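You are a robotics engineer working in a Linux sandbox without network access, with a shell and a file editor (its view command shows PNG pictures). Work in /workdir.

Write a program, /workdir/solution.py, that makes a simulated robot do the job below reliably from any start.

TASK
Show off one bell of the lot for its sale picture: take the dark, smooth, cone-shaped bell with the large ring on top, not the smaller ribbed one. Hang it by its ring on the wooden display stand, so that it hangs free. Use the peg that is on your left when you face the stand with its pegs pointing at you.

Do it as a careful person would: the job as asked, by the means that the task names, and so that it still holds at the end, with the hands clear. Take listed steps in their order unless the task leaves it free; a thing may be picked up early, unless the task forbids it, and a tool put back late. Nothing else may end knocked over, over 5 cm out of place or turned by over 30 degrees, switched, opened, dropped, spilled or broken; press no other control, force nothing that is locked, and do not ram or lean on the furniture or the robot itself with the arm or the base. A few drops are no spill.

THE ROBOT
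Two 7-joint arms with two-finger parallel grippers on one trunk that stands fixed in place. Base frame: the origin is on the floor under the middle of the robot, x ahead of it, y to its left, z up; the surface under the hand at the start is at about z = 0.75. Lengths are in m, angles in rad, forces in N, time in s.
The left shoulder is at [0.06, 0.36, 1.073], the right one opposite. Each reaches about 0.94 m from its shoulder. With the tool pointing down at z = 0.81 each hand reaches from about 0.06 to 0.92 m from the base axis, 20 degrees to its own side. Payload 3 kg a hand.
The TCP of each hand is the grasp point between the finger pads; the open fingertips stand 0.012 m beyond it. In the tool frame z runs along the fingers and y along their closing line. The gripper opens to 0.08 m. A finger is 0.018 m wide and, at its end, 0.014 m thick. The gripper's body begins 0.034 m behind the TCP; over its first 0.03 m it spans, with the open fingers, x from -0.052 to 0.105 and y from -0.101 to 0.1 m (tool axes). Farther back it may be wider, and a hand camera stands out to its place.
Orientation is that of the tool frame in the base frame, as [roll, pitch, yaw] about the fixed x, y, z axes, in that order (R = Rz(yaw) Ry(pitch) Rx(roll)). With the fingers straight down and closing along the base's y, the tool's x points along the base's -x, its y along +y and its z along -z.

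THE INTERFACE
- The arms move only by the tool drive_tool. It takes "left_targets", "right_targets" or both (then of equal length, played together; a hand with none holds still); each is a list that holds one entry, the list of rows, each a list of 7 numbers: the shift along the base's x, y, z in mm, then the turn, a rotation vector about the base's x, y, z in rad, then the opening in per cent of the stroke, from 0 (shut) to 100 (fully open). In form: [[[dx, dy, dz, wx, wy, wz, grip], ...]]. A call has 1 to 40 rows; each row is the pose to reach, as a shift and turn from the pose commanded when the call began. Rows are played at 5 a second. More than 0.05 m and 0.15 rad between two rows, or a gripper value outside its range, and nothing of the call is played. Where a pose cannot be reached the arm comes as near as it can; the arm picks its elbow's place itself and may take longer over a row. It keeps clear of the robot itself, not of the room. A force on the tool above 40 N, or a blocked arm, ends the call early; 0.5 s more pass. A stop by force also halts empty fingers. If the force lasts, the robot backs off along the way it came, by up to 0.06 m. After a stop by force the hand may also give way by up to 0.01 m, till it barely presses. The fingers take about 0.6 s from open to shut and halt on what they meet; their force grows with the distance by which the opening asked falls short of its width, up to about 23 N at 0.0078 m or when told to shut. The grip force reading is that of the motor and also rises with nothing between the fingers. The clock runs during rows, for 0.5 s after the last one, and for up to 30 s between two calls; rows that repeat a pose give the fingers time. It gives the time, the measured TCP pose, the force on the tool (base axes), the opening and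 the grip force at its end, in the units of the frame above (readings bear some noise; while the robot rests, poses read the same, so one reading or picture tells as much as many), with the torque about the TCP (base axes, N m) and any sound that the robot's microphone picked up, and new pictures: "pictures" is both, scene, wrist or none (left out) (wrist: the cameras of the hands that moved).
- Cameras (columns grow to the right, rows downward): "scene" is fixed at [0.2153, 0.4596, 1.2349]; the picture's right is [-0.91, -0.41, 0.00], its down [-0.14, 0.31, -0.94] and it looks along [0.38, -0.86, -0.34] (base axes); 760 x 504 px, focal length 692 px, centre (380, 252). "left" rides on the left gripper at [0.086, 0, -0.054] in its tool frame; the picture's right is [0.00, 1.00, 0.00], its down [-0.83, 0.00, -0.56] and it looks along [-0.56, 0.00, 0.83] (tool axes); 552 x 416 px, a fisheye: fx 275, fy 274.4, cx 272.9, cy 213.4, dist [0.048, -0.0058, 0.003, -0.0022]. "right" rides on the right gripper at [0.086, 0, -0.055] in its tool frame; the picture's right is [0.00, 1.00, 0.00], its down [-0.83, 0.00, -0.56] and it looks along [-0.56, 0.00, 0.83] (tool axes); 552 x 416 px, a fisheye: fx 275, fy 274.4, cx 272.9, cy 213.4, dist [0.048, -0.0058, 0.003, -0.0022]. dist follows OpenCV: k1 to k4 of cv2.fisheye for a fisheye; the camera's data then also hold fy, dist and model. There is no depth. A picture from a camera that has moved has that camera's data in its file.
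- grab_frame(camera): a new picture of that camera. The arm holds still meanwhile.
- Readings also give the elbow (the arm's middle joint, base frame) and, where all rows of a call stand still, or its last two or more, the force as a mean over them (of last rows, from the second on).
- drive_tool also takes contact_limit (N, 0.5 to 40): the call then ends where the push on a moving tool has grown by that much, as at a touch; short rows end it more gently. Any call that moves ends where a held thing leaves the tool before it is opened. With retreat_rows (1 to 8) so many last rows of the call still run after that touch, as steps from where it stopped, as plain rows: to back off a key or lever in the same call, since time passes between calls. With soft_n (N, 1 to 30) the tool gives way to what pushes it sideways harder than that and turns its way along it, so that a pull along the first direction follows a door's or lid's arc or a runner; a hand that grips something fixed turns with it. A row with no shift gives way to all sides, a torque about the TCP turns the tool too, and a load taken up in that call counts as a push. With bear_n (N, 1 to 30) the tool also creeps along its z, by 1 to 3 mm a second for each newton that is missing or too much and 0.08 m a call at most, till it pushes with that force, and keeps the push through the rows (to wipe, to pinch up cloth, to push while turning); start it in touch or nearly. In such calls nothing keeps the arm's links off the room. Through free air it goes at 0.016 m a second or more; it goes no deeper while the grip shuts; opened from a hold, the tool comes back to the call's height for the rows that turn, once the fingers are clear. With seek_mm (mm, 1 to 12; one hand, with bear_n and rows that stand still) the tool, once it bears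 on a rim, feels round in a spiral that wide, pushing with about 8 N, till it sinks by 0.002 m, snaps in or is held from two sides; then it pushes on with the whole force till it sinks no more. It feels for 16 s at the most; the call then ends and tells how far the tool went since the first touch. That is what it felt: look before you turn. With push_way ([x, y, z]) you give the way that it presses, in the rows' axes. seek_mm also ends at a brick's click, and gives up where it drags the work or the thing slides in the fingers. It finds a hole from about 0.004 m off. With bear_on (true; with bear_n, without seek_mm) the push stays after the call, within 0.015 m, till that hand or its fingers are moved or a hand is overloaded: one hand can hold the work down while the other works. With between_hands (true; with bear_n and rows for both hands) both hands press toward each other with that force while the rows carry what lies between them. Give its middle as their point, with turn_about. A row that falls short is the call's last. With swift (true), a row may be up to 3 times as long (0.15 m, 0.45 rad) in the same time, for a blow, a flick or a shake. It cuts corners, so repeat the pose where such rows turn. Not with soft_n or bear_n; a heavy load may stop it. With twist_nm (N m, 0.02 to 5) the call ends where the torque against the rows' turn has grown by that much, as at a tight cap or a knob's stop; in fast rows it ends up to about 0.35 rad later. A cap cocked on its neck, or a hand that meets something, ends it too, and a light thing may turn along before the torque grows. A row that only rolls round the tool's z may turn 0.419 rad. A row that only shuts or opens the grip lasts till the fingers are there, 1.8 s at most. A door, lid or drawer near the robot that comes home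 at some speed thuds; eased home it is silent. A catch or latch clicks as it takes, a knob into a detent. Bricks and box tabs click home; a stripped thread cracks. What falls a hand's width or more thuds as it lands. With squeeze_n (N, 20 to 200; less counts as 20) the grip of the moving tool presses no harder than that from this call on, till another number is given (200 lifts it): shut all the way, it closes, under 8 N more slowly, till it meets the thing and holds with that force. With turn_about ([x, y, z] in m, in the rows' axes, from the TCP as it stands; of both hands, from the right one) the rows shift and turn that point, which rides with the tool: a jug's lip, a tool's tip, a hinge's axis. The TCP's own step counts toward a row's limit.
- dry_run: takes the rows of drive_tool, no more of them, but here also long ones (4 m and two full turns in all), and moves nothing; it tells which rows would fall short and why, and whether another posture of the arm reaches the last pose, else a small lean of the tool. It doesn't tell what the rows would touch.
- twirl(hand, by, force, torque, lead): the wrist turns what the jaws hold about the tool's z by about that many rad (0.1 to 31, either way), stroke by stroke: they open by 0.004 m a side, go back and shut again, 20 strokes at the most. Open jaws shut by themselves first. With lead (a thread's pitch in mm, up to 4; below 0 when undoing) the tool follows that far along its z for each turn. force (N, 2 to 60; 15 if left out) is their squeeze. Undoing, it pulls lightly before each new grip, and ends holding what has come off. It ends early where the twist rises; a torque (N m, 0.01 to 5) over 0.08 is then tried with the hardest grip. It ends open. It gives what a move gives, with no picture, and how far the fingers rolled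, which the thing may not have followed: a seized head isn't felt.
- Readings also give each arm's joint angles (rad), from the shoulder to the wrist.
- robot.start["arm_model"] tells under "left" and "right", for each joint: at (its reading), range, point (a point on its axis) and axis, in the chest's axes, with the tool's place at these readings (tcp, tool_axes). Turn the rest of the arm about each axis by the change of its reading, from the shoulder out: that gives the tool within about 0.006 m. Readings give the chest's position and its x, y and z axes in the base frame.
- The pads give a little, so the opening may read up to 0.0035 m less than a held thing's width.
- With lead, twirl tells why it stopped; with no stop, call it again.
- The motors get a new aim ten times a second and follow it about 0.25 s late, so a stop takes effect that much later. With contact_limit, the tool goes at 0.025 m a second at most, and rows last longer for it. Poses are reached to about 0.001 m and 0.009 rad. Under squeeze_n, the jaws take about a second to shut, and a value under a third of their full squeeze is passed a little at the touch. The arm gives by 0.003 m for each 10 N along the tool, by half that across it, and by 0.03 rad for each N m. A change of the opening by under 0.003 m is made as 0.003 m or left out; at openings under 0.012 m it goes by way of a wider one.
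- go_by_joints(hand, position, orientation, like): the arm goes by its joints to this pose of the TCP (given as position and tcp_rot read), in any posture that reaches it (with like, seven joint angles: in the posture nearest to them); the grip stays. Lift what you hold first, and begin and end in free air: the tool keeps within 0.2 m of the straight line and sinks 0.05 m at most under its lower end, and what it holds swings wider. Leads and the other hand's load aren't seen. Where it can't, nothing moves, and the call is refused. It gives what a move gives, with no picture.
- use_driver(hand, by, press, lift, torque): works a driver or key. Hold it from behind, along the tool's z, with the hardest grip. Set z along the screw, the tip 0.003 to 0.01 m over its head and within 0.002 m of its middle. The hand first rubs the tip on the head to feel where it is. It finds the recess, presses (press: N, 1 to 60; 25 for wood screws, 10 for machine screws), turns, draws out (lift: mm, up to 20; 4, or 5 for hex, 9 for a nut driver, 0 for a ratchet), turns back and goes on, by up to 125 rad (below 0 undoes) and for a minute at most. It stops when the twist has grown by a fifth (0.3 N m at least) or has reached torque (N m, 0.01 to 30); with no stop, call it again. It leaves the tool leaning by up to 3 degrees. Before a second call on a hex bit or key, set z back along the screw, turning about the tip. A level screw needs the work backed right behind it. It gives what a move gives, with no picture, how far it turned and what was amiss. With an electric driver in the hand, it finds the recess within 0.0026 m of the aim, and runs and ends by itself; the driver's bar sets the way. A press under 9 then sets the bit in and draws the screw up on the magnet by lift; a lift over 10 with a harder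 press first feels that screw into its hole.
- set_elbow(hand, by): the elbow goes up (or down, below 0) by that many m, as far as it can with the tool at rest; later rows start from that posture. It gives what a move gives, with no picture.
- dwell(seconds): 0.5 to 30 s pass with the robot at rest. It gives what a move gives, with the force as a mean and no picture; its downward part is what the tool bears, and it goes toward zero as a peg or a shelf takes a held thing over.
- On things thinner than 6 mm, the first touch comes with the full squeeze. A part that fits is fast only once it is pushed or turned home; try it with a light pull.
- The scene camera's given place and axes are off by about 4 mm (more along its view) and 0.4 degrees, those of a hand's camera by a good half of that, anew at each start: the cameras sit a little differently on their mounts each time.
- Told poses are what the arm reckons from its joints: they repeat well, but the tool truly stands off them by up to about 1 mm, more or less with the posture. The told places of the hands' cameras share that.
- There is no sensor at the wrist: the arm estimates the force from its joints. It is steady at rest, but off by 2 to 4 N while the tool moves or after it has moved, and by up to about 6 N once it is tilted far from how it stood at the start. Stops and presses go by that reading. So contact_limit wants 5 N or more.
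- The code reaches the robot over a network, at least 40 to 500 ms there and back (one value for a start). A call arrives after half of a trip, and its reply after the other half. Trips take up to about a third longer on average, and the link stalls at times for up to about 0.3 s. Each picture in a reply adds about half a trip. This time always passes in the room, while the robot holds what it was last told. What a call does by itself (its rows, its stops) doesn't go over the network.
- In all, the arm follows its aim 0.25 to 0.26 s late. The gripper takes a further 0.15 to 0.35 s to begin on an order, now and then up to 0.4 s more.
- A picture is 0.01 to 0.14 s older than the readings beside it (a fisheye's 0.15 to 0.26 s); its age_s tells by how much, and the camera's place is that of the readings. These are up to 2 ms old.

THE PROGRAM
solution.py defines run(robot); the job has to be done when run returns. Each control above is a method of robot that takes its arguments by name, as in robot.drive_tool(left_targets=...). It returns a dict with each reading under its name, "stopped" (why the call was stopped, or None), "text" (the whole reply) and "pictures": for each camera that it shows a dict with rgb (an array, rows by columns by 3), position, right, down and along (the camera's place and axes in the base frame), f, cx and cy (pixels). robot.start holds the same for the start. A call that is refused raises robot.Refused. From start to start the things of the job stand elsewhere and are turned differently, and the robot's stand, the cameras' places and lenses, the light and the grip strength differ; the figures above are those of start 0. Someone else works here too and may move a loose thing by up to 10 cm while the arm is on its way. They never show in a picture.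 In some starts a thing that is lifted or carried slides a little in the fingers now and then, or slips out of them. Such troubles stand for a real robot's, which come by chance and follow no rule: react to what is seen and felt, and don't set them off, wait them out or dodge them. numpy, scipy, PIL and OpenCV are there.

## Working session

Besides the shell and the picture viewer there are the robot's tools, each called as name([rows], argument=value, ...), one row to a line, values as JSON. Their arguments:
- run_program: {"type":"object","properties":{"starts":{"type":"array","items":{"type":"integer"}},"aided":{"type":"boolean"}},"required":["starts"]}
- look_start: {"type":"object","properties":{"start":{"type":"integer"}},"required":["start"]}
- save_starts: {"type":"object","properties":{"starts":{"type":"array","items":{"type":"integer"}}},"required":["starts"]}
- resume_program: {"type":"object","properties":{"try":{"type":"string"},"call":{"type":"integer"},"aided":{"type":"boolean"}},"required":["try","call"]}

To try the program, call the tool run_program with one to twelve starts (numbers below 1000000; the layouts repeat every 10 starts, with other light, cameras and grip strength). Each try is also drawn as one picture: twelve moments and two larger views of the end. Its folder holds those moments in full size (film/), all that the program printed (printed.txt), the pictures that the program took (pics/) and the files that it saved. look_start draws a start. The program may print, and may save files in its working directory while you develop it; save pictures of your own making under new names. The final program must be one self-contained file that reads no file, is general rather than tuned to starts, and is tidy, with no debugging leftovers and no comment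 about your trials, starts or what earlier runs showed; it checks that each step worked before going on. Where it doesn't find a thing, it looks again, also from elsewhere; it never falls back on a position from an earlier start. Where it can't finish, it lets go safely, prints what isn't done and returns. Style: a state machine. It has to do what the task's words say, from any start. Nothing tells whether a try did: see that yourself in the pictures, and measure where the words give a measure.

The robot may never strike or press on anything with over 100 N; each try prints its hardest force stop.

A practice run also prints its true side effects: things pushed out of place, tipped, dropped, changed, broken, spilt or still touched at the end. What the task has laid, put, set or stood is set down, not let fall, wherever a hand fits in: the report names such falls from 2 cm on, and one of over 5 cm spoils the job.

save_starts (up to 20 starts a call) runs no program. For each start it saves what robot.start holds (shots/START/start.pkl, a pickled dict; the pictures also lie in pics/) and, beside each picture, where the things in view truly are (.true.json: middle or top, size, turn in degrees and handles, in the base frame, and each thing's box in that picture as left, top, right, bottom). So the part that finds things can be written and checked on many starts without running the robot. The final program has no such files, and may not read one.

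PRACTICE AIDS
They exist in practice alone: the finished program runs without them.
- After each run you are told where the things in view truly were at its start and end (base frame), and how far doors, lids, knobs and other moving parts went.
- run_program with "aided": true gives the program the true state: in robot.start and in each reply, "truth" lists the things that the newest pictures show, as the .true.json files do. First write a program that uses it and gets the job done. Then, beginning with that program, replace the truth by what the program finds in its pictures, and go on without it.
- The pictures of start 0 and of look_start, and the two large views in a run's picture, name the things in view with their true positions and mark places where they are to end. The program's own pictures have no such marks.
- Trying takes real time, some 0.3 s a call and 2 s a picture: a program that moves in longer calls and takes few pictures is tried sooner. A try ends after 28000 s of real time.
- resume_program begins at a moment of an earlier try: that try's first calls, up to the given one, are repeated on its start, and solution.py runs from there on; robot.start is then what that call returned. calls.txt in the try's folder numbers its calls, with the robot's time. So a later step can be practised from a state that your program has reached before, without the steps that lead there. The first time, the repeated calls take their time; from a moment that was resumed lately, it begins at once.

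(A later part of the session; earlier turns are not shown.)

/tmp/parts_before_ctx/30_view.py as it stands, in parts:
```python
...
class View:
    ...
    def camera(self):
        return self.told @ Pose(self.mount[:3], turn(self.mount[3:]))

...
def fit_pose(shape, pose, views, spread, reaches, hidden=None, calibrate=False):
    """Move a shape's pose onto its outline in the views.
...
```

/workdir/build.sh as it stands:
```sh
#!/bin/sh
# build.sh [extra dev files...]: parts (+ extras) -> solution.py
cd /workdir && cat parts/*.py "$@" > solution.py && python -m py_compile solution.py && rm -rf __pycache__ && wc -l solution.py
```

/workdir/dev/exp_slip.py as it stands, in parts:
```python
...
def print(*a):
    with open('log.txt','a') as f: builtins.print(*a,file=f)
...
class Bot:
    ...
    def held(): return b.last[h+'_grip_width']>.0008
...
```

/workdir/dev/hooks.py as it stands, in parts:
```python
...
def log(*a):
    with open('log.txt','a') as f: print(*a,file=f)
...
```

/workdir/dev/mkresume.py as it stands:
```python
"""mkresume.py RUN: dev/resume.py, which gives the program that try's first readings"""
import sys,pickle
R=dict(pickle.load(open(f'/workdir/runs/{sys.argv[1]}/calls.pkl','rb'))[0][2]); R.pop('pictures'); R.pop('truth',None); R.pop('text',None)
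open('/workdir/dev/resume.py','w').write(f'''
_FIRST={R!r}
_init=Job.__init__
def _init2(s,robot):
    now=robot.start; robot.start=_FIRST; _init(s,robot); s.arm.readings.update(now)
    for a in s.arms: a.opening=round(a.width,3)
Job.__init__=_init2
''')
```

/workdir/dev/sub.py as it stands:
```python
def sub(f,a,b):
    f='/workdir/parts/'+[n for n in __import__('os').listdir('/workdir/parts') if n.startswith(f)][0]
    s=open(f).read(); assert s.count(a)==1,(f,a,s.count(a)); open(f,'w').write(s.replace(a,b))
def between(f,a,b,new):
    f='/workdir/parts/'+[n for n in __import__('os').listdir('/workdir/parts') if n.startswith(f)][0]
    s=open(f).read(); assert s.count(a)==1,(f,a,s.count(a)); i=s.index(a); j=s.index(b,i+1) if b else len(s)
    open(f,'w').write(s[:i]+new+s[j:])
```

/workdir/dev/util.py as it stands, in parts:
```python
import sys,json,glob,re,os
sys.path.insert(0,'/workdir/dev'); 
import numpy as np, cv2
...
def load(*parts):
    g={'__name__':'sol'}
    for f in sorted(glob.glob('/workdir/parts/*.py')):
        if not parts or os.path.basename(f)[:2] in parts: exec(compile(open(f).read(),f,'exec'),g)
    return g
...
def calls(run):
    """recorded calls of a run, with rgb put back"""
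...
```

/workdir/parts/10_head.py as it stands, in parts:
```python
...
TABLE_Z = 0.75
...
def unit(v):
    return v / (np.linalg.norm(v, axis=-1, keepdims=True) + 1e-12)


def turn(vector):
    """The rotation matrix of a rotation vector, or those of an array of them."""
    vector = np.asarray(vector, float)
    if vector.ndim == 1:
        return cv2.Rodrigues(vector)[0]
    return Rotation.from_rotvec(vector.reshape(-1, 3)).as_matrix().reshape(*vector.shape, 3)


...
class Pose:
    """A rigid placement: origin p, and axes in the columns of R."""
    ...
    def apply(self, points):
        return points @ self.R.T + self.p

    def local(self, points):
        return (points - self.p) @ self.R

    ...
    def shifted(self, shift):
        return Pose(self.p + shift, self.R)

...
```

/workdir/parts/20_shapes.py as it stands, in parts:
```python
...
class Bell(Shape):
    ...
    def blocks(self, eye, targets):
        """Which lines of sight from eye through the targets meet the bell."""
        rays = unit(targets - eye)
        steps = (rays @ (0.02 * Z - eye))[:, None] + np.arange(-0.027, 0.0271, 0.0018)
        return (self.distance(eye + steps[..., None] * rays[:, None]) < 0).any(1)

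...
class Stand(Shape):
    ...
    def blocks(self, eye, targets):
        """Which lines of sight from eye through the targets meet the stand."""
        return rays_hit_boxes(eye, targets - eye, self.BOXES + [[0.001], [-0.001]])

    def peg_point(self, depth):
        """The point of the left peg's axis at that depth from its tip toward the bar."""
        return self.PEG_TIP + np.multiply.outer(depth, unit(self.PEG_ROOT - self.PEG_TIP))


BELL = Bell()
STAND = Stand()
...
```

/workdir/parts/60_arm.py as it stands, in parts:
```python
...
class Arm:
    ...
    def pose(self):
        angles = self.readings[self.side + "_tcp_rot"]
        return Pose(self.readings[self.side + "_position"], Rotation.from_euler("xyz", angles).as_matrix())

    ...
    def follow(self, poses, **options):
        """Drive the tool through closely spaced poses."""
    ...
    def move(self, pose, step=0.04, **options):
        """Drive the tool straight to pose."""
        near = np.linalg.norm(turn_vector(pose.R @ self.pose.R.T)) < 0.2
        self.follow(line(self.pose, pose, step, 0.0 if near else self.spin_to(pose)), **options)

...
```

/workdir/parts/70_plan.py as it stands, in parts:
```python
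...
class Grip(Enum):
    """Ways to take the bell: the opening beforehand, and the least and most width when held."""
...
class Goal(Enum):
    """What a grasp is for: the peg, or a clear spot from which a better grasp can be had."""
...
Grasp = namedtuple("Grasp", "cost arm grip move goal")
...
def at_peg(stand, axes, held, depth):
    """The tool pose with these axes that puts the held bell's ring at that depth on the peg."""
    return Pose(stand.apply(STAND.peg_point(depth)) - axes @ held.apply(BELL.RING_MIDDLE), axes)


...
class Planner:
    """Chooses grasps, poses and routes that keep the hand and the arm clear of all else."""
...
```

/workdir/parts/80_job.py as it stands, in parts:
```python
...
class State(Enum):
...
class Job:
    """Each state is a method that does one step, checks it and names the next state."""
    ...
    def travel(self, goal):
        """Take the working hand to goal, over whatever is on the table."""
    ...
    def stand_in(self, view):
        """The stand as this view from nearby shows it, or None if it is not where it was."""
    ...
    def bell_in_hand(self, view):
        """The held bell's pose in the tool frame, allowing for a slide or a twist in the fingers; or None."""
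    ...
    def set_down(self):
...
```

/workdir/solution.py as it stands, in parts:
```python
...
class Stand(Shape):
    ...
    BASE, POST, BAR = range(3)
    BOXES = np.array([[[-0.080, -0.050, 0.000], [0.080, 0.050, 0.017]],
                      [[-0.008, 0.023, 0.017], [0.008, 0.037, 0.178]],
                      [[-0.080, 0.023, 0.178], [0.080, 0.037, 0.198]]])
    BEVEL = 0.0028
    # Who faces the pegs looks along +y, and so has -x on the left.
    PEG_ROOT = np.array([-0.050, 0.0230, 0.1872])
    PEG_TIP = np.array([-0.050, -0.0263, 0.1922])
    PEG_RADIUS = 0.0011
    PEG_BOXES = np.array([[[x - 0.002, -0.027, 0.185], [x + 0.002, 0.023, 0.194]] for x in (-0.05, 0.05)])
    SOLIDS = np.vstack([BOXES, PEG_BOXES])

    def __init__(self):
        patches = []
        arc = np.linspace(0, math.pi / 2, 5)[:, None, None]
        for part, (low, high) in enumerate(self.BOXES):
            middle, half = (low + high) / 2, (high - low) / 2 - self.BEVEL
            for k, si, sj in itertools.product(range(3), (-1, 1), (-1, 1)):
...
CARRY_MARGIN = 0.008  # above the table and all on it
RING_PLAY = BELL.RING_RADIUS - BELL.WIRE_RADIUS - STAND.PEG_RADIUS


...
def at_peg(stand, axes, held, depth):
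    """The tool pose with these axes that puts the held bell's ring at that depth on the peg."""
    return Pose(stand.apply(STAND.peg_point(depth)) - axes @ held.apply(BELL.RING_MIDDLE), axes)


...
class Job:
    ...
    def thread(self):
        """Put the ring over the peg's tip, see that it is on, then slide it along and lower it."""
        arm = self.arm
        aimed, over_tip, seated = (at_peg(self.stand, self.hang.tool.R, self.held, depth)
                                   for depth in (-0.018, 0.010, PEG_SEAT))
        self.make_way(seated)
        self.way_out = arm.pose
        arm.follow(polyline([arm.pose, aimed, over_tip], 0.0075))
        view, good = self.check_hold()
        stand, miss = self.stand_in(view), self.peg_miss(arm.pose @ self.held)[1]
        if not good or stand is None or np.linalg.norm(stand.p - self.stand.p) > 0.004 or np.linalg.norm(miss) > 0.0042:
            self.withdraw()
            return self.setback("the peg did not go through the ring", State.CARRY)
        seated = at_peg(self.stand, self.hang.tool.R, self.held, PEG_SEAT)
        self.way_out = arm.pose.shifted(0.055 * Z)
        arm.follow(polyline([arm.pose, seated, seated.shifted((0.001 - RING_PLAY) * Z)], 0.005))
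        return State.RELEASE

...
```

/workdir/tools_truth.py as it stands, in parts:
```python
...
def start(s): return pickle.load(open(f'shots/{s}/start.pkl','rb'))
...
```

```bash
cd /workdir && python - <<'E'
import json,glob
for f in glob.glob('shots/2/**/*.true.json',recursive=True):
    d=json.load(open(f))
    for t in (d if isinstance(d,list) else d.get('things',d.get('truth',[]))):
        if 'stand' in t['name']: print(t)
E
python dev/mkresume.py 033_start112
cat > /tmp/lab.py <<'E'

def run(robot):
    np.set_printoptions(precision=2,suppress=True,linewidth=200)
    job=Job(robot); arm=job.arm; arm.opening=0.0121
    arm.mount[:]=np.array([-0.3,-0.6,-1.8,2.1,-0.7,-0.3])/1000
    zb=unit(np.array([-0.15,-0.01,-0.99])); xb=unit(np.array([-0.99,0.01,0.15])); xb=unit(xb-(xb@zb)*zb)
    R=np.array([xb,np.cross(zb,xb),zb]).T
    job.held=Pose(np.array([0.9,-0.5,-1.8])/1000-R@BELL.RING_MIDDLE,R)
    job.grasp=Grasp(0,arm,Grip.RING_EDGES,None,Goal.HANG)
    ring=(arm.pose@job.held).apply(BELL.RING_MIDDLE)
    c=np.array([0.4672,0.0267,0.75]); t=STAND.peg_point(0.010)
    yaw=math.atan2(*(ring-c)[1::-1])-math.atan2(t[1],t[0])
    job.stand=Pose(c,turn(yaw*Z))
    for _ in range(2): job.stand=job.stand_in(arm.look())
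    s0=job.stand
    seated=at_peg(s0,arm.pose.R,job.held,0.012)
    def look(tag):
        v=arm.look(); h=job.bell_in_hand(v)
        def hidden(_,p):
            b=v.tool@job.held; return BELL.blocks(b.local(v.camera.p),b.local(p))
        f=fit_pose(STAND,s0,[v],[0.003,0.003,0.002,0.01,0.01,0.03],(8,5,3,2),hidden)
        peg=s0.local(f.pose.apply(STAND.peg_point(0.012)))-STAND.peg_point(0.012)
        rg=s0.local((v.tool@(h or job.held)).apply(BELL.RING_MIDDLE))-STAND.peg_point(0.012)
        tl=s0.local((v.tool@job.held).apply(BELL.RING_MIDDLE))-STAND.peg_point(0.012)
        print(tag,'tool',tl*1000,'ring',rg*1000,'peg',peg*1000,'F',np.array(arm.readings['left_force']),'w',arm.width)
    for name,d,steps in (('up',Z,(0,1,2,3,4,5,6,3,1.5)),('x+',s0.R[:,0],(1,2,3,4,2,0)),('x-',-s0.R[:,0],(1,2,3,4,2,0)),('down',-Z,(0,1,2,3,4))):
        for k in steps:
            p=seated.shifted(d*k/1000+(0.001*Z if name[0]=='x' else 0))
            try: arm.follow([p,p,p])
            except Exception as e: print('stop',e)
            look(f'{name} {k}')
E
./build.sh dev/resume.py /tmp/lab.py
```

```text
{'name': 'left peg of the display stand', 'top': [0.434, -0.011, 0.939], 'size': [0.008, 0.049], 'yaw': 47.0}
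{'name': 'left peg of the display stand', 'top': [0.434, -0.011, 0.939], 'size': [0.008, 0.049], 'yaw': 47.0}
{'name': 'left peg of the display stand', 'top': [0.434, -0.011, 0.939], 'size': [0.008, 0.049], 'yaw': 47.0}
1962 solution.py
```

resume_program(try="033_start112", call=45)

```text
start 112: the program ran to its end; ended at 135 s after 54 calls; force stops 0; side effects: ring bell is still touched; picture: runs/041_start112/film.png
truly, at the start (base frame, m): ring top bell middle [0.743, 0.054, 0.774], turned 94.0 degrees; left peg of the display stand top [0.434, -0.011, 0.939], turned 47.0 degrees; tiny string bell middle [0.613, 0.104, 0.761], turned to 0.1 degrees (shut 0.0, open 360.0); tiny string bell clapper middle [0.6, 0.111, 0.755], turned to 0.1 degrees (shut -26.0, open 26.0); brass turtle middle [0.583, 0.311, 0.757], turned -50.0 degrees; display stand middle [0.467, 0.027, 0.849], turned 47.0 degrees; small string bell middle [0.74, 0.165, 0.764], turned to -3.0 degrees (shut 0.0, open 360.0); small string bell clapper middle [0.727, 0.171, 0.756], turned to -5.7 degrees (shut -28.0, open 28.0); ball can lid middle [0.729, 0.535, 0.957], turned -55.0 degrees; tennis ball middle [0.73, 0.533, 0.918], turned -90.0 degrees; small chain bell middle [0.676, -0.131, 0.756], turned to -0.2 degrees (shut 0.0, open 360.0); tiny chain bell middle [0.625, -0.033, 0.756], turned to 0.0 degrees (shut 0.0, open 360.0); postal scale middle [0.58, -0.48, 0.759], turned -90.0 degrees; totem pole bell middle [0.817, 0.049, 0.802], turned -69.0 degrees; large poly bag middle [0.563, 0.444, 0.752]; medium chain bell clapper middle [0.736, -0.155, 0.754], turned to 0.0 degrees (shut -25.0, open 25.0)
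truly, at the end (base frame, m): ring top bell middle [0.44, -0.02, 0.923], turned -125.0 degrees; left peg of the display stand top [0.434, -0.012, 0.939], turned 47.0 degrees; display stand middle [0.467, 0.026, 0.849], turned 47.0 degrees; tiny chain bell middle [0.625, -0.033, 0.756], turned to 0.0 degrees (shut 0.0, open 360.0); tiny string bell clapper middle [0.6, 0.111, 0.755], turned to 0.1 degrees (shut -26.0, open 26.0); tiny string bell middle [0.613, 0.104, 0.761], turned to 0.1 degrees (shut 0.0, open 360.0); small chain bell middle [0.676, -0.131, 0.756], turned to -0.2 degrees (shut 0.0, open 360.0); mini cow bell clip jaw middle [0.754, -0.049, 0.793], turned to -0.0 degrees (shut 0.0, open 32.0); mini cow bell clip middle [0.759, -0.048, 0.787], turned to -0.6 degrees (shut -55.0, open 55.0); ribbed bell middle [0.755, -0.003, 0.766], turned -42.0 degrees; mini cow bell middle [0.757, -0.049, 0.762], turned -81.0 degrees; mini cow bell clip jaw middle [0.772, -0.086, 0.793], turned to -0.0 degrees (shut 0.0, open 32.0); medium chain bell clapper middle [0.736, -0.155, 0.754], turned to 0.0 degrees (shut -25.0, open 25.0); mini cow bell clip middle [0.777, -0.085, 0.787], turned to -0.6 degrees (shut -55.0, open 55.0); medium chain bell middle [0.75, -0.153, 0.757], turned to -1.3 degrees (shut 0.0, open 360.0); mini cow bell middle [0.775, -0.085, 0.762], turned -83.0 degrees
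truly, parts that move: tiny string bell turns from 0 (shut) to 360 (open) degrees: 0.1 at the start, 0.1 to 0.1 on the way, 0.1 at the end; tiny string bell clapper turns from -26 (shut) to 26 (open) degrees: 0.1 at the start, 0.1 to 0.1 on the way, 0.1 at the end; small string bell turns from 0 (shut) to 360 (open) degrees: -3 at the start, -3 to -3 on the way, -3 at the end; small string bell clapper turns from -28 (shut) to 28 (open) degrees: -5.7 at the start, -5.7 to -5.7 on the way, -5.7 at the end; small chain bell turns from 0 (shut) to 360 (open) degrees: -0.2 at the start, -0.2 to -0.2 on the way, -0.2 at the end; tiny chain bell turns from 0 (shut) to 360 (open) degrees: 0 at the start, 0 to 0 on the way, 0 at the end; medium chain bell clapper turns from -25 (shut) to 25 (open) degrees: 0 at the start, 0 to 0 on the way, 0 at the end; medium chain bell turns from 0 (shut) to 360 (open) degrees: -1.3 at the start, -1.3 to -1.3 on the way, -1.3 at the end
12  2.29] ring [-0.2   0.19  2.56] peg [-0.22 -0.03 -0.02] F [-0.1  1.7 -0.4] w 0.0137
up 3 tool [ 0.15 -0.12  2.79] ring [-0.35  0.06  3.1 ] peg [-0.13 -0.13  0.09] F [ 0.   1.6 -1.6] w 0.0137
up 4 tool [-0.55  0.19  3.49] ring [-0.81  0.53  3.75] peg [-0.63  0.23  0.75] F [ 0.4  1.2 -1.5] w 0.0137
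up 5 tool [-0.4   0.34  5.1 ] ring [-0.64  0.59  5.46] peg [-0.55  0.18  2.37] F [ 0.4  0.9 -1.4] w 0.0137
up 6 tool [1.   0.12 6.09] ring [0.47 0.19 6.5 ] peg [ 0.53 -0.    3.43] F [ 0.7  1.3 -1.9] w 0.0137
up 3 tool [-0.49 -0.16  2.8 ] ring [-0.67  0.13  3.5 ] peg [-1.22  0.18  0.77] F [ 0.4  0.6 -1.1] w 0.0137
up 1.5 tool [ 0.06 -0.61  1.89] ring [-0.09 -0.46  2.5 ] peg [-1.43 -0.49  0.06] F [0.9 0.5 0.2] w 0.0137
x+ 1 tool [0.45 0.44 1.8 ] ring [0.4  0.42 2.35] peg [-0.89 -0.46  0.03] F [0.8 0.6 0.2] w 0.0137
x+ 2 tool [ 2.55 -0.21  0.19] ring [2.17 0.19 0.98] peg [ 0.26 -0.66  0.12] F [0.6 0.5 0.3] w 0.0137
x+ 3 tool [2.87 0.76 1.29] ring [2.75 1.08 1.26] peg [ 1.23 -0.51 -0.4 ] F [ 0.8  0.8 -0.1] w 0.0137
x+ 4 tool [ 4.02 -0.49  1.29] ring [3.82 0.01 1.39] peg [ 2.16 -0.94 -0.15] F [ 0.8  0.8 -0.6] w 0.0137
x+ 2 tool [2.08 0.45 0.9 ] ring [1.86 0.8  0.98] peg [ 2.22 -0.8  -0.11] F [ 0.7  1.  -0.7] w 0.0137
x+ 0 tool [-0.22 -0.32  0.69] ring [-0.35  0.27  0.91] peg [ 1.88 -0.83 -0.08] F [0.7 1.1 0.1] w 0.0137
x- 1 tool [-0.22 -0.32  0.79] ring [-0.41  0.29  1.11] peg [ 1.9  -0.79  0.01] F [0.7 1.  0.1] w 0.0137
x- 2 tool [-2.38  0.41  1.1 ] ring [-3.1   0.88  1.51] peg [-1.29 -0.66  0.13] F [1.1 1.  0.1] w 0.0137
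x- 3 tool [-3.06 -0.63  0.89] ring [-3.06 -0.38  1.07] peg [-1.08 -0.84 -0.18] F [ 1.5  1.2 -0.1] w 0.0137
x- 4 tool [-4.04 -0.3   1.  ] ring [-4.02  0.06  1.03] peg [-1.85 -0.56 -0.12] F [1.5 0.8 0. ] w 0.0137
x- 2 tool [-1.96  0.25  0.8 ] ring [-2.21  0.63  1.01] peg [-1.93 -0.65 -0.2 ] F [ 1.5  0.8 -0.1] w 0.0137
x- 0 tool [-0.33  0.55  1.11] ring [-0.31  0.36  1.49] peg [-1.33 -0.83 -0.05] F [1.3 0.9 0.5] w 0.0137
down 0 tool [0.44 0.15 0.29] ring [0.27 0.34 0.39] peg [-1.58 -0.92 -0.03] F [ 1.6 -0.1  0.9] w 0.0137
down 1 tool [-0.32  0.68 -0.81] ring [-0.18  0.64 -0.41] peg [-1.17 -0.78  0.04] F [ 1.5 -0.3  0.9] w 0.0137
down 2 tool [ 0.04 -0.89 -1.3 ] ring [-0.31 -0.51 -0.9 ] peg [-0.91 -1.29  0.09] F [ 0.4 -0.1  3.5] w 0.0137
down 3 tool [-0.1  -0.74 -1.4 ] ring [-0.44 -0.3  -1.04] peg [-0.97 -1.31  0.05] F [ 1.1 -1.8  5.1] w 0.0137
down 4 tool [-0.71 -0.5  -3.21] ring [-0.85 -0.08 -1.4 ] peg [-0.76 -1.12  0.11] F [-0.4 -1.6  9.6] w 0.0137
```

```bash
cd /workdir && cat > /tmp/t2.py <<'E'
import pickle,glob,numpy as np
from scipy.spatial.transform import Rotation as Ro
np.set_printoptions(precision=2,suppress=True,linewidth=200)
P=[];TH=[]
for d in sorted(glob.glob('/workdir/runs/033_start*'))+sorted(glob.glob('/workdir/runs/02[56]_start*')):
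    C=pickle.load(open(d+'/calls.pkl','rb')); R=dict(C[0][2])
    cmd={s:(np.array(R[s+'_position']),Ro.from_euler('xyz',R[s+'_tcp_rot'])) for s in('left','right')}
    prev={s:None for s in cmd}
    for k,(name,kw,rep) in enumerate(C[1:],1):
        if isinstance(rep,tuple) or name in('grab_frame','dry_run'): continue
        R.update(rep)
        s='left' if 'left_targets' in kw else 'right' if 'right_targets' in kw else kw.get('hand')
        if name!='drive_tool' or rep['stopped']:
            if s and name!='set_elbow':
                cmd[s]=(np.array(R[s+'_position']),Ro.from_euler('xyz',R[s+'_tcp_rot'])); prev[s]=None
            continue
        row=np.array(kw[s+'_targets'][0][-1]); cmd[s]=(cmd[s][0]+row[:3]/1000,Ro.from_rotvec(row[3:6])*cmd[s][1])
        e=np.r_[1000*(np.array(R[s+'_position'])-cmd[s][0]),1000*(Ro.from_euler('xyz',R[s+'_tcp_rot'])*cmd[s][1].inv()).as_rotvec()]
        L=np.linalg.norm(row[:3])
        if prev[s] is not None and L>0: P.append(np.r_[e,prev[s],L,e[:3]@row[:3]/L])
        prev[s]=e
P=np.array(P); print(len(P))
for lo,hi in((0,15),(15,35),(35,100),(100,2000)):
    Q=P[(P[:,12]>lo)&(P[:,12]<=hi)&(np.abs(P[:,:3]).max(1)<3)]
    print(lo,hi,len(Q),'mean',Q[:,:6].mean(0),'sd',Q[:,:6].std(0),'sd diff',(Q[:,:6]-Q[:,6:12]).std(0),'along',Q[:,13].mean().round(2))
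print((np.abs(P[:,:3]).max(1)>3).mean())
E
python /tmp/t2.py
```

```text
992
0 15 225 mean [-0.09  0.03  0.    0.53 -0.24 -0.01] sd [0.37 0.32 0.41 2.68 2.56 2.46] sd diff [0.35 0.39 0.49 3.3  3.33 2.9 ] along -0.03
15 35 103 mean [-0.09  0.1   0.15 -0.18  0.2   0.05] sd [0.38 0.36 0.7  2.51 2.16 2.5 ] sd diff [0.38 0.41 0.69 3.15 2.98 3.23] along -0.07
35 100 285 mean [-0.05  0.11  0.    0.03 -0.11  0.26] sd [0.33 0.33 0.33 2.6  2.42 2.46] sd diff [0.39 0.4  0.6  3.1  3.06 2.91] along 0.02
100 2000 349 mean [-0.17  0.09 -0.1   0.2   0.2   0.3 ] sd [0.33 0.4  0.36 2.53 2.38 2.57] sd diff [0.42 0.49 0.51 3.37 3.22 3.12] along 0.16
0.03024193548387097
```

```bash
cd /workdir && python - <<'E'
import sys; sys.path.insert(0,'/workdir/dev')
from sub import *
sub('70','''RING_PLAY = BELL.RING_RADIUS - BELL.WIRE_RADIUS - STAND.PEG_RADIUS
''','''RING_PLAY = 0.002     # of the ring about the peg
AIM_HIGH = 0.0012     # makes up for the hand's camera, which sees the held ring that much too high
''')
sub('70','''    return Pose(stand.apply(STAND.peg_point(depth)) - axes @ held.apply(BELL.RING_MIDDLE), axes)
''','''    return Pose(stand.apply(STAND.peg_point(depth)) + AIM_HIGH * Z - axes @ held.apply(BELL.RING_MIDDLE), axes)
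''')
sub('20','''    PEG_RADIUS = 0.0011
''','')
sub('80','np.linalg.norm(miss) > 0.0042:','np.linalg.norm(miss) > 0.005:')
sub('80','seated.shifted((0.001 - RING_PLAY) * Z)','seated.shifted(-RING_PLAY * Z)')
E
grep -n PEG_RADIUS parts/*; sed -n 205,222p runs/034_start126/calls.txt; cat runs/040_start126/solution.py | tail -60 | cut -c1-220 | grep -v _FIRST=
```

```text
205 440.1 s grab_frame
206 441.4 s drive_tool
207 441.4 s grab_frame
208 443.7 s drive_tool
209 443.7 s grab_frame
210 457.1 s drive_tool
211 457.2 s grab_frame
212 467.3 s drive_tool
213 467.4 s grab_frame
214 469.4 s drive_tool
215 471.0 s dwell
216 473.0 s drive_tool
217 474.5 s drive_tool
218 477.1 s dwell
219 477.1 s grab_frame
220 481.1 s drive_tool
221 484.7 s drive_tool
222 484.7 s grab_frame
import numpy as np
def run(robot):
    d=np.array([-0.679,-0.727,-0.101]); at=-36; side=np.array([-0.731,0.682,0])
    for goal in (-18,-8,-3,1,5,10,17,24):
        n=max(1,int(np.ceil((goal-at)/7.5)))
        rows=[list(map(float,d*(goal-at)*(k+1)/n))+[0,0,0,100*0.0121/0.08] for k in range(n)]
        r=robot.drive_tool(left_targets=[rows+rows[-1:]]); at=goal
        g=robot.grab_frame(camera='left')
        T={t['name']:t for t in g.get('truth',[])}
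        b,s=T.get('ring top bell',{}),T.get('display stand',{})
        print(goal,r['stopped'],r['left_position'],r['left_grip_width'],r['left_grip_force'],b.get('centre'),b.get('yaw'),b.get('tilt'),s.get('centre'),s.get('yaw'))
        if r['stopped']: break
```

```bash
cd /workdir && tail -14 runs/039_start126/solution.py | cut -c1-200; cat runs/039_start126/printed.txt | cut -c1-170;  tail -14 runs/038_start126/solution.py | cut -c1-200 | head -8; cat runs/038_start126/printed.txt | cut -c1-170
```

```text
import numpy as np
def run(robot):
    d=np.array([0.679,0.727,-0.101]); at=-36; side=np.array([-0.731,0.682,0])
    robot.drive_tool(left_targets=[[list(map(float,1.5*side))+[0,0,0,100*0.0121/0.08]]*2])
    for goal in (-18,-8,-3,1,5,10,17,24):
        n=max(1,int(np.ceil((goal-at)/7.5)))
        rows=[list(map(float,d*(goal-at)*(k+1)/n))+[0,0,0,100*0.0121/0.08] for k in range(n)]
        r=robot.drive_tool(left_targets=[rows+rows[-1:]]); at=goal
        g=robot.grab_frame(camera='left')
        T={t['name']:t for t in g.get('truth',[])}
        b,s=T.get('ring top bell',{}),T.get('display stand',{})
        print(goal,r['stopped'],r['left_position'],r['left_grip_width'],r['left_grip_force'],b.get('centre'),b.get('yaw'),b.get('tilt'),s.get('centre'),s.get('yaw'))
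        if r['stopped']: break
-18 None [0.3983, -0.0879, 0.9473] 0.0133 22.2 [0.4, -0.085, 0.927] -46.0 1 [0.467, -0.09, 0.849] -43.0
-8 None [0.4048, -0.0808, 0.9466] 0.0133 21.7 [0.406, -0.078, 0.926] -46.0 1 [0.467, -0.09, 0.849] -43.0
-3 None [0.4083, -0.0769, 0.946] 0.0133 21.7 [0.41, -0.074, 0.925] -46.0 1 [0.467, -0.09, 0.849] -43.0
1 stopped in row 2 (left hand): the held thing left the tool; the commanded pose is now the measured one [0.4109, -0.0744, 0.9463] 0.0047 13.6 [0.413, -0.071, 0.925] -103
import numpy as np
def run(robot):
    d=np.array([0.679,0.727,-0.101]); at=-36
    for goal in (-18,-8,-3,1,5,10,17,24):
        n=max(1,int(np.ceil((goal-at)/7.5)))
        rows=[list(map(float,d*(goal-at)*(k+1)/n))+[0,0,0,100*0.0121/0.08] for k in range(n)]
        r=robot.drive_tool(left_targets=[rows+rows[-1:]]); at=goal
        g=robot.grab_frame(camera='left')
-18 None 0.0133 21.5 [0.4, -0.087, 0.926] -46.0 1 [0.467, -0.09, 0.849] -43.0
-8 None 0.0133 21.9 [0.408, -0.079, 0.926] -46.0 1 [0.467, -0.09, 0.849] -43.0
-3 None 0.0133 22.0 [0.411, -0.076, 0.926] -46.0 1 [0.467, -0.09, 0.849] -43.0
1 stopped in row 2 (left hand): the held thing left the tool; the commanded pose is now the measured one 0.0049 13.2 [0.414, -0.071, 0.925] -102.0 7 [0.467, -0.089, 0.849
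```

```bash
cd /workdir && cp runs/039_start126/solution.py solution.py && python - <<'E'
s=open('/workdir/solution.py').read()
s=s.replace("list(map(float,1.5*side))+","list(map(float,0.7*side+[0,0,1.3]))+")
open('/workdir/solution.py','w').write(s)
E
tail -12 solution.py | head -3
```

```text
def run(robot):
    d=np.array([0.679,0.727,-0.101]); at=-36; side=np.array([-0.731,0.682,0])
    robot.drive_tool(left_targets=[[list(map(float,0.7*side+[0,0,1.3]))+[0,0,0,100*0.0121/0.08]]*2])
```

resume_program(try="034_start126", call=212, aided=true)

```text
start 126: the program ran to its end; ended at 477 s after 17 calls; force stops 0; side effects: ring bell is still touched; picture: runs/042_start126/film.png
truly, at the start (base frame, m): ring top bell middle [0.77, 0.202, 0.774], turned -93.0 degrees; left peg of the display stand top [0.429, -0.057, 0.939], turned -43.0 degrees; brass turtle middle [0.583, 0.311, 0.757], turned -50.0 degrees; ball can lid middle [0.729, 0.535, 0.957], turned -55.0 degrees; tennis ball middle [0.73, 0.533, 0.918], turned -90.0 degrees; large poly bag middle [0.562, 0.444, 0.752]; tiny string bell middle [0.613, 0.105, 0.761], turned to 0.1 degrees (shut 0.0, open 360.0); iron frog figurine middle [0.698, 0.44, 0.767], turned -120.0 degrees; small string bell middle [0.74, 0.165, 0.764], turned to -3.0 degrees (shut 0.0, open 360.0); small chain bell clapper middle [0.663, -0.134, 0.753], turned to 0.0 degrees (shut -26.0, open 26.0); small chain bell middle [0.676, -0.131, 0.756], turned to -0.2 degrees (shut 0.0, open 360.0); tennis ball can middle [0.729, 0.535, 0.854], turned -55.0 degrees; postal scale middle [0.58, -0.48, 0.759], turned -90.0 degrees; makeup brush middle [0.74, -0.37, 0.766], turned -10.0 degrees; display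 stand middle [0.467, -0.09, 0.849], turned -43.0 degrees; medium chain bell clapper middle [0.736, -0.155, 0.754], turned to 0.0 degrees (shut -25.0, open 25.0)
truly, at the end (base frame, m): ring top bell middle [0.429, -0.055, 0.924], turned -46.0 degrees; left peg of the display stand top [0.43, -0.057, 0.939], turned -43.0 degrees; display stand middle [0.467, -0.09, 0.849], turned -43.0 degrees; tiny chain bell middle [0.625, -0.033, 0.756], turned to 0.0 degrees (shut 0.0, open 360.0); tiny string bell middle [0.613, 0.105, 0.761], turned to 0.1 degrees (shut 0.0, open 360.0); small chain bell clapper middle [0.663, -0.134, 0.753], turned to 0.0 degrees (shut -26.0, open 26.0); small chain bell middle [0.676, -0.131, 0.756], turned to -0.2 degrees (shut 0.0, open 360.0); mini cow bell clip jaw middle [0.754, -0.049, 0.793], turned to -0.0 degrees (shut 0.0, open 32.0); mini cow bell clip middle [0.759, -0.048, 0.787], turned to -0.6 degrees (shut -55.0, open 55.0); medium chain bell clapper middle [0.736, -0.155, 0.754], turned to 0.0 degrees (shut -25.0, open 25.0); mini cow bell clip jaw middle [0.772, -0.086, 0.793], turned to -0.0 degrees (shut 0.0, open 32.0); mini cow bell middle [0.757, -0.049, 0.762], turned -81.0 degrees; ribbed bell middle [0.755, -0.003, 0.766], turned -42.0 degrees; mini cow bell clip middle [0.777, -0.085, 0.787], turned to -0.6 degrees (shut -55.0, open 55.0); medium chain bell middle [0.75, -0.153, 0.757], turned to -1.3 degrees (shut 0.0, open 360.0); postal scale tare button middle [0.494, -0.535, 0.769], slid to -0.0 (shut 0.0, open 0.002)
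truly, parts that move: tiny string bell turns from 0 (shut) to 360 (open) degrees: 0.1 at the start, 0.1 to 0.1 on the way, 0.1 at the end; small string bell turns from 0 (shut) to 360 (open) degrees: -3 at the start, -3 to -3 on the way, -3 at the end; small chain bell clapper turns from -26 (shut) to 26 (open) degrees: 0 at the start, 0 to 0 on the way, 0 at the end; small chain bell turns from 0 (shut) to 360 (open) degrees: -0.2 at the start, -0.2 to -0.2 on the way, -0.2 at the end; medium chain bell clapper turns from -25 (shut) to 25 (open) degrees: 0 at the start, 0 to 0 on the way, 0 at the end; tiny chain bell turns from 0 (shut) to 360 (open) degrees: 0 at the start, 0 to 0 on the way, 0 at the end; postal scale tare button slides from 0 (shut) to 2 (open) mm: -0 at the start, -0 to -0 on the way, -0 at the end; mini cow bell clip jaw turns from 0 (shut) to 32 (open) degrees: -0 at the start, -0 to -0 on the way, -0 at the end
-18 None [0.3986, -0.0889, 0.9491] 0.0133 22.2 [0.4, -0.086, 0.929] -46.0 1 [0.467, -0.09, 0.849] -43.0
-8 None [0.4053, -0.0811, 0.9477] 0.0133 21.7 [0.407, -0.078, 0.927] -46.0 1 [0.467, -0.09, 0.849] -43.0
-3 None [0.4089, -0.0783, 0.9474] 0.0133 21.7 [0.41, -0.076, 0.927] -46.0 1 [0.467, -0.09, 0.849] -43.0
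1 None [0.4112, -0.0752, 0.9473] 0.0133 21.8 [0.413, -0.073, 0.927] -46.0 1 [0.467, -0.09, 0.849] -43.0
5 None [0.4143, -0.0721, 0.9465] 0.0133 22.0 [0.416, -0.07, 0.926] -46.0 1 [0.467, -0.09, 0.849] -43.0
10 None [0.4178, -0.0683, 0.9459] 0.0133 21.6 [0.419, -0.066, 0.925] -46.0 1 [0.467, -0.09, 0.849] -43.0
17 None [0.4223, -0.0631, 0.9459] 0.0133 22.6 [0.424, -0.061, 0.925] -46.0 1 [0.467, -0.09, 0.849] -43.0
24 None [0.4276, -0.0577, 0.9443] 0.0133 22.2 [0.429, -0.055, 0.924] -46.0 1 [0.467, -0.09, 0.849] -43.0
```

```bash
cd /workdir && python - <<'E'
import pickle
R=dict(pickle.load(open('/workdir/shots/126/start.pkl','rb'))); R.pop('pictures'); R.pop('truth',None); R.pop('text',None)
open('/workdir/dev/resume.py','w').write(f'''
_FIRST={R!r}
_init=Job.__init__
def _init2(s,robot):
    now=robot.start; robot.start=_FIRST; _init(s,robot); s.arm.readings.update(now)
    for a in s.arms: a.opening=round(a.width,3)
Job.__init__=_init2
''')
E
./build.sh dev/hooks.py dev/trace.py dev/resume.py
```

```text
2008 solution.py
```

resume_program(try="034_start126", call=266)

```text
start 126: the program ran to its end; ended at 635 s after 21 calls; force stops 0; side effects: none; picture: runs/043_start126/film.png
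truly, at the start (base frame, m): ring top bell middle [0.77, 0.202, 0.774], turned -93.0 degrees; left peg of the display stand top [0.429, -0.057, 0.939], turned -43.0 degrees; brass turtle middle [0.583, 0.311, 0.757], turned -50.0 degrees; ball can lid middle [0.729, 0.535, 0.957], turned -55.0 degrees; tennis ball middle [0.73, 0.533, 0.918], turned -90.0 degrees; large poly bag middle [0.562, 0.444, 0.752]; tiny string bell middle [0.613, 0.105, 0.761], turned to 0.1 degrees (shut 0.0, open 360.0); iron frog figurine middle [0.698, 0.44, 0.767], turned -120.0 degrees; small string bell middle [0.74, 0.165, 0.764], turned to -3.0 degrees (shut 0.0, open 360.0); small chain bell clapper middle [0.663, -0.134, 0.753], turned to 0.0 degrees (shut -26.0, open 26.0); small chain bell middle [0.676, -0.131, 0.756], turned to -0.2 degrees (shut 0.0, open 360.0); tennis ball can middle [0.729, 0.535, 0.854], turned -55.0 degrees; postal scale middle [0.58, -0.48, 0.759], turned -90.0 degrees; makeup brush middle [0.74, -0.37, 0.766], turned -10.0 degrees; display stand middle [0.467, -0.09, 0.849], turned -43.0 degrees; medium chain bell clapper middle [0.736, -0.155, 0.754], turned to 0.0 degrees (shut -25.0, open 25.0)
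truly, at the end (base frame, m): ring top bell middle [0.421, -0.066, 0.923], turned -45.0 degrees; left peg of the display stand top [0.43, -0.057, 0.939], turned -43.0 degrees; postal scale tare button middle [0.494, -0.535, 0.769], slid to -0.0 (shut 0.0, open 0.002); ball can lid middle [0.729, 0.535, 0.957], turned -55.0 degrees; large poly bag middle [0.562, 0.444, 0.752]; postal scale middle [0.58, -0.48, 0.759], turned -90.0 degrees; tennis ball middle [0.73, 0.533, 0.918], turned -90.0 degrees; pen middle [0.515, -0.625, 0.755], turned -30.0 degrees; brass turtle middle [0.583, 0.311, 0.757], turned -50.0 degrees
truly, parts that move: tiny string bell turns from 0 (shut) to 360 (open) degrees: 0.1 at the start, 0.1 to 0.1 on the way, 0.1 at the end; small string bell turns from 0 (shut) to 360 (open) degrees: -3 at the start, -3 to -3 on the way, -3 at the end; small chain bell clapper turns from -26 (shut) to 26 (open) degrees: 0 at the start, 0 to 0 on the way, 0 at the end; small chain bell turns from 0 (shut) to 360 (open) degrees: -0.2 at the start, -0.2 to -0.2 on the way, -0.2 at the end; medium chain bell clapper turns from -25 (shut) to 25 (open) degrees: 0 at the start, 0 to 0 on the way, 0 at the end; tiny chain bell turns from 0 (shut) to 360 (open) degrees: 0 at the start, 0 to 0 on the way, 0 at the end; postal scale tare button slides from 0 (shut) to 2 (open) mm: -0 at the start, -0 to -0 on the way, -0 at the end; mini cow bell clip jaw turns from 0 (shut) to 32 (open) degrees: -0 at the start, -0 to -0 on the way, -0 at the end
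The bell hangs by its ring on the left peg.
```

```bash
cd /workdir && cat > dev/exp_spot.py <<'E'

# ===== dev: put the bell on an awkward spot first, then start afresh =====
_SPOTS={6:(0.335,-0.382),2:(0.27,-0.27),8:(0.33,0.38),9:(0.25,0.02),5:(0.27,0.28),0:(0.36,0.22)}
_STANDS={6:(.467,-.09),2:(.467,.027),8:(.532,-.117),9:(.567,-.001),5:(.511,.007),0:(.505,-.306)}
_jrun=Job.run
def _jrun2(s):
    st=State.SURVEY
    steps={State.SURVEY:s.survey,State.SEARCH:s.search,State.PLAN:s.plan,State.GRASP:s.take,State.RECOVER:s.recover}
    for _ in range(30):
        if st in (State.CARRY,State.SET_DOWN):
            k=min(_STANDS,key=lambda k:np.hypot(*(s.stand.p[:2]-_STANDS[k])))
            spot=np.r_[_SPOTS[k],TABLE_Z]
            other=s.arms[s.arm is s.arms[0]]
            old=Planner.clear_spots,Planner.can_be_righted
            Planner.clear_spots=lambda *a:[(0,spot)]; Planner.can_be_righted=lambda *a:True
            try: s.set_down(); break
            except (Dropped,Blocked) as e: st=State.RECOVER
            finally: Planner.clear_spots,Planner.can_be_righted=old
        try: st=steps[st]()
        except (Dropped,Blocked): st=State.RECOVER
    s.travel(s.arm.rest)
    for a in s.arms:
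        if np.linalg.norm(a.pose.p-a.rest.p)>.02: a.move(a.rest)
    log('######## afresh')
    s.bell=None; s.fresh=[]; s.setbacks=0
    _jrun(s)
Job.run=_jrun2
E
./build.sh dev/hooks.py dev/trace.py dev/exp_spot.py
```

```text
2028 solution.py
```

run_program(starts=[66,62,68,69], aided=true)

```text
start 66: the program ran to its end; ended at 253 s after 112 calls; force stops 0; side effects: none; picture: runs/044_start66/film.png
truly, at the start (base frame, m): ring top bell middle [0.77, 0.202, 0.774], turned -93.0 degrees; left peg of the display stand top [0.429, -0.057, 0.939], turned -43.0 degrees; brass turtle middle [0.583, 0.311, 0.757], turned -50.0 degrees; display stand middle [0.467, -0.09, 0.849], turned -43.0 degrees; ball can lid middle [0.729, 0.535, 0.957], turned -55.0 degrees; tiny string bell middle [0.613, 0.105, 0.761], turned to 0.1 degrees (shut 0.0, open 360.0); small string bell middle [0.74, 0.165, 0.764], turned to -3.0 degrees (shut 0.0, open 360.0); tennis ball middle [0.73, 0.533, 0.918], turned -90.0 degrees; small chain bell clapper middle [0.663, -0.134, 0.753], turned to 0.0 degrees (shut -26.0, open 26.0); iron frog figurine middle [0.698, 0.44, 0.767], turned -120.0 degrees; small chain bell middle [0.676, -0.131, 0.756], turned to -0.2 degrees (shut 0.0, open 360.0); large poly bag middle [0.562, 0.444, 0.752]; tennis ball can middle [0.729, 0.535, 0.854], turned -55.0 degrees; tiny chain bell middle [0.625, -0.033, 0.756], turned to 0.0 degrees (shut 0.0, open 360.0); medium chain bell clapper middle [0.736, -0.155, 0.754], turned to 0.0 degrees (shut -25.0, open 25.0); iron horse figurine middle [0.807, 0.449, 0.792], turned -78.0 degrees
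truly, at the end (base frame, m): ring top bell middle [0.43, -0.056, 0.922], turned -47.0 degrees; left peg of the display stand top [0.429, -0.057, 0.939], turned -43.0 degrees; ball can lid middle [0.729, 0.535, 0.957], turned -55.0 degrees; large poly bag middle [0.562, 0.444, 0.752]; tennis ball middle [0.73, 0.533, 0.918], turned -90.0 degrees; brass turtle middle [0.583, 0.311, 0.757], turned -50.0 degrees
truly, parts that move: tiny string bell turns from 0 (shut) to 360 (open) degrees: 0.1 at the start, 0.1 to 0.1 on the way, 0.1 at the end; small string bell turns from 0 (shut) to 360 (open) degrees: -3 at the start, -3 to -3 on the way, -3 at the end; small chain bell clapper turns from -26 (shut) to 26 (open) degrees: 0 at the start, 0 to 0 on the way, 0 at the end; small chain bell turns from 0 (shut) to 360 (open) degrees: -0.2 at the start, -0.2 to -0.2 on the way, -0.2 at the end; tiny chain bell turns from 0 (shut) to 360 (open) degrees: 0 at the start, 0 to 0 on the way, 0 at the end; medium chain bell clapper turns from -25 (shut) to 25 (open) degrees: 0 at the start, 0 to 0 on the way, 0 at the end; medium chain bell turns from 0 (shut) to 360 (open) degrees: -1.3 at the start, -1.3 to -1.3 on the way, -1.3 at the end; mini cow bell clip jaw turns from 0 (shut) to 32 (open) degrees: -0 at the start, -0 to -0 on the way, -0 at the end
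The bell hangs by its ring on the left peg.

start 62: the program ran to its end; ended at 312 s after 138 calls; force stops 0; side effects: none; picture: runs/044_start62/film.png
truly, at the start (base frame, m): ring top bell middle [0.743, 0.054, 0.774], turned 94.0 degrees; left peg of the display stand top [0.434, -0.011, 0.939], turned 47.0 degrees; display stand middle [0.467, 0.027, 0.849], turned 47.0 degrees; tiny string bell middle [0.613, 0.105, 0.761], turned to 0.1 degrees (shut 0.0, open 360.0); postal scale middle [0.58, -0.48, 0.759], turned -90.0 degrees; brass turtle middle [0.583, 0.311, 0.757], turned -50.0 degrees; postal scale tare button middle [0.494, -0.535, 0.769], slid to -0.0 (shut 0.0, open 0.002); small chain bell middle [0.676, -0.131, 0.756], turned to -0.2 degrees (shut 0.0, open 360.0); small string bell middle [0.74, 0.165, 0.764], turned to -3.0 degrees (shut 0.0, open 360.0); tiny chain bell middle [0.625, -0.033, 0.756], turned to 0.0 degrees (shut 0.0, open 360.0); makeup brush middle [0.74, -0.37, 0.766], turned -10.0 degrees; medium chain bell middle [0.75, -0.153, 0.757], turned to -1.3 degrees (shut 0.0, open 360.0); mini cow bell clip jaw middle [0.754, -0.049, 0.793], turned to -0.0 degrees (shut 0.0, open 32.0); bead chain middle [0.792, -0.227, 0.758], turned -90.0 degrees; large chain bell middle [0.783, -0.176, 0.759], turned to 0.3 degrees (shut 0.0, open 360.0); ribbed bell middle [0.755, -0.003, 0.766], turned -42.0 degrees
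truly, at the end (base frame, m): ring top bell middle [0.433, -0.009, 0.922], turned 47.0 degrees; left peg of the display stand top [0.434, -0.011, 0.939], turned 47.0 degrees; postal scale tare button middle [0.494, -0.535, 0.769], slid to -0.0 (shut 0.0, open 0.002); ball can lid middle [0.729, 0.535, 0.957], turned -55.0 degrees; large poly bag middle [0.562, 0.444, 0.752]; postal scale middle [0.58, -0.48, 0.759], turned -90.0 degrees; tennis ball middle [0.73, 0.533, 0.918], turned -90.0 degrees; pen middle [0.515, -0.625, 0.755], turned -30.0 degrees; brass turtle middle [0.583, 0.311, 0.757], turned -50.0 degrees; brass fish middle [0.569, 0.613, 0.757], turned -70.0 degrees
truly, parts that move: tiny string bell turns from 0 (shut) to 360 (open) degrees: 0.1 at the start, 0.1 to 0.1 on the way, 0.1 at the end; postal scale tare button slides from 0 (shut) to 2 (open) mm: -0 at the start, -0 to -0 on the way, -0 at the end; small chain bell turns from 0 (shut) to 360 (open) degrees: -0.2 at the start, -0.2 to -0.2 on the way, -0.2 at the end; small string bell turns from 0 (shut) to 360 (open) degrees: -3 at the start, -3 to -3 on the way, -3 at the end; tiny chain bell turns from 0 (shut) to 360 (open) degrees: 0 at the start, 0 to 0 on the way, 0 at the end; medium chain bell turns from 0 (shut) to 360 (open) degrees: -1.3 at the start, -1.3 to -1.3 on the way, -1.3 at the end; mini cow bell clip jaw turns from 0 (shut) to 32 (open) degrees: -0 at the start, -0 to -0 on the way, -0 at the end; large chain bell turns from 0 (shut) to 360 (open) degrees: 0.3 at the start, 0.3 to 0.3 on the way, 0.3 at the end
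The bell hangs by its ring on the left peg.

start 68: the program ran to its end; ended at 312 s after 127 calls; force stops 0; side effects: none; picture: runs/044_start68/film.png
truly, at the start (base frame, m): ring top bell middle [0.701, 0.081, 0.774], turned -123.0 degrees; left peg of the display stand top [0.545, -0.069, 0.939], turned -107.0 degrees; display stand middle [0.532, -0.117, 0.849], turned -107.0 degrees; tiny string bell middle [0.613, 0.155, 0.761], turned to 0.1 degrees (shut 0.0, open 360.0); makeup brush middle [0.74, -0.32, 0.766], turned -10.0 degrees; small chain bell clapper middle [0.663, -0.084, 0.753], turned to 0.0 degrees (shut -26.0, open 26.0); small chain bell middle [0.676, -0.081, 0.756], turned to -0.2 degrees (shut 0.0, open 360.0); brass turtle middle [0.583, 0.361, 0.757], turned -50.0 degrees; medium chain bell clapper middle [0.736, -0.105, 0.754], turned to 0.0 degrees (shut -25.0, open 25.0); bead chain middle [0.792, -0.177, 0.758], turned -90.0 degrees; medium chain bell middle [0.75, -0.103, 0.757], turned to -1.3 degrees (shut 0.0, open 360.0); large chain bell middle [0.783, -0.126, 0.759], turned to 0.3 degrees (shut 0.0, open 360.0); mini cow bell clip jaw middle [0.772, -0.036, 0.793], turned to -0.0 degrees (shut 0.0, open 32.0); postal scale middle [0.58, -0.43, 0.759], turned -90.0 degrees; mini cow bell clip middle [0.777, -0.035, 0.787], turned to -0.6 degrees (shut -55.0, open 55.0); mini cow bell clip jaw middle [0.754, 0.001, 0.793], turned to -0.0 degrees (shut 0.0, open 32.0)
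truly, at the end (base frame, m): ring top bell middle [0.547, -0.07, 0.921], turned -107.0 degrees; left peg of the display stand top [0.545, -0.069, 0.939], turned -107.0 degrees; postal scale tare button middle [0.494, -0.485, 0.769], slid to -0.0 (shut 0.0, open 0.002); pen middle [0.515, -0.575, 0.755], turned -30.0 degrees; postal scale middle [0.58, -0.43, 0.759], turned -90.0 degrees
truly, parts that move: tiny string bell turns from 0 (shut) to 360 (open) degrees: 0.1 at the start, 0.1 to 0.1 on the way, 0.1 at the end; small chain bell clapper turns from -26 (shut) to 26 (open) degrees: 0 at the start, 0 to 0 on the way, 0 at the end; small chain bell turns from 0 (shut) to 360 (open) degrees: -0.2 at the start, -0.2 to -0.2 on the way, -0.2 at the end; medium chain bell clapper turns from -25 (shut) to 25 (open) degrees: 0 at the start, 0 to 0 on the way, 0 at the end; medium chain bell turns from 0 (shut) to 360 (open) degrees: -1.3 at the start, -1.3 to -1.3 on the way, -1.3 at the end; large chain bell turns from 0 (shut) to 360 (open) degrees: 0.3 at the start, 0.3 to 0.3 on the way, 0.3 at the end; mini cow bell clip jaw turns from 0 (shut) to 32 (open) degrees: -0 at the start, -0 to -0 on the way, -0 at the end; mini cow bell clip turns from -55 (shut) to 55 (open) degrees: -0.6 at the start, -0.6 to -0.6 on the way, -0.6 at the end
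The bell hangs by its ring on the left peg.

start 69: the program ran to its end; ended at 249 s after 100 calls; force stops 0; side effects: none; picture: runs/044_start69/film.png
truly, at the start (base frame, m): ring top bell middle [0.784, 0.141, 0.774], turned 107.0 degrees; left peg of the display stand top [0.587, 0.045, 0.939], turned -115.0 degrees; ball can lid middle [0.729, 0.535, 0.957], turned -55.0 degrees; tennis ball middle [0.73, 0.533, 0.918], turned -90.0 degrees; brass turtle middle [0.583, 0.311, 0.757], turned -50.0 degrees; tennis ball can middle [0.729, 0.535, 0.854], turned -55.0 degrees; iron frog figurine middle [0.698, 0.44, 0.767], turned -120.0 degrees; large poly bag middle [0.563, 0.444, 0.752]; iron horse figurine middle [0.807, 0.449, 0.792], turned -78.0 degrees; tennis ball middle [0.73, 0.533, 0.786], turned -90.0 degrees; display stand middle [0.567, -0.001, 0.849], turned -115.0 degrees; small chain bell clapper middle [0.663, -0.134, 0.753], turned to 0.0 degrees (shut -26.0, open 26.0); small chain bell middle [0.676, -0.131, 0.756], turned to -0.2 degrees (shut 0.0, open 360.0); mini cow bell clip jaw middle [0.772, -0.086, 0.793], turned to -0.0 degrees (shut 0.0, open 32.0); mini cow bell clip jaw middle [0.754, -0.049, 0.793], turned to -0.0 degrees (shut 0.0, open 32.0); small string bell clapper middle [0.727, 0.171, 0.756], turned to -5.7 degrees (shut -28.0, open 28.0)
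truly, at the end (base frame, m): ring top bell middle [0.588, 0.045, 0.922], turned 64.0 degrees; left peg of the display stand top [0.587, 0.045, 0.939], turned -115.0 degrees; postal scale tare button middle [0.494, -0.535, 0.769], slid to -0.0 (shut 0.0, open 0.002); large poly bag middle [0.563, 0.444, 0.752]; postal scale middle [0.58, -0.48, 0.759], turned -90.0 degrees; tennis ball middle [0.73, 0.533, 0.918], turned -90.0 degrees; pen middle [0.515, -0.625, 0.755], turned -30.0 degrees; brass turtle middle [0.583, 0.311, 0.757], turned -50.0 degrees
truly, parts that move: small chain bell clapper turns from -26 (shut) to 26 (open) degrees: 0 at the start, 0 to 0 on the way, 0 at the end; small chain bell turns from 0 (shut) to 360 (open) degrees: -0.2 at the start, -0.2 to -0.2 on the way, -0.2 at the end; mini cow bell clip jaw turns from 0 (shut) to 32 (open) degrees: -0 at the start, -0 to -0 on the way, -0 at the end; mini cow bell clip jaw turns from 0 (shut) to 32 (open) degrees: -0 at the start, -0 to -0 on the way, -0 at the end; small string bell clapper turns from -28 (shut) to 28 (open) degrees: -5.7 at the start, -5.7 to -5.7 on the way, -5.7 at the end; mini cow bell clip turns from -55 (shut) to 55 (open) degrees: -0.6 at the start, -0.6 to -0.6 on the way, -0.6 at the end; mini cow bell clip turns from -55 (shut) to 55 (open) degrees: -0.6 at the start, -0.6 to -0.6 on the way, -0.6 at the end; tiny chain bell turns from 0 (shut) to 360 (open) degrees: 0 at the start, 0 to 0 on the way, 0 at the end
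The bell hangs by its ring on the left peg.
```

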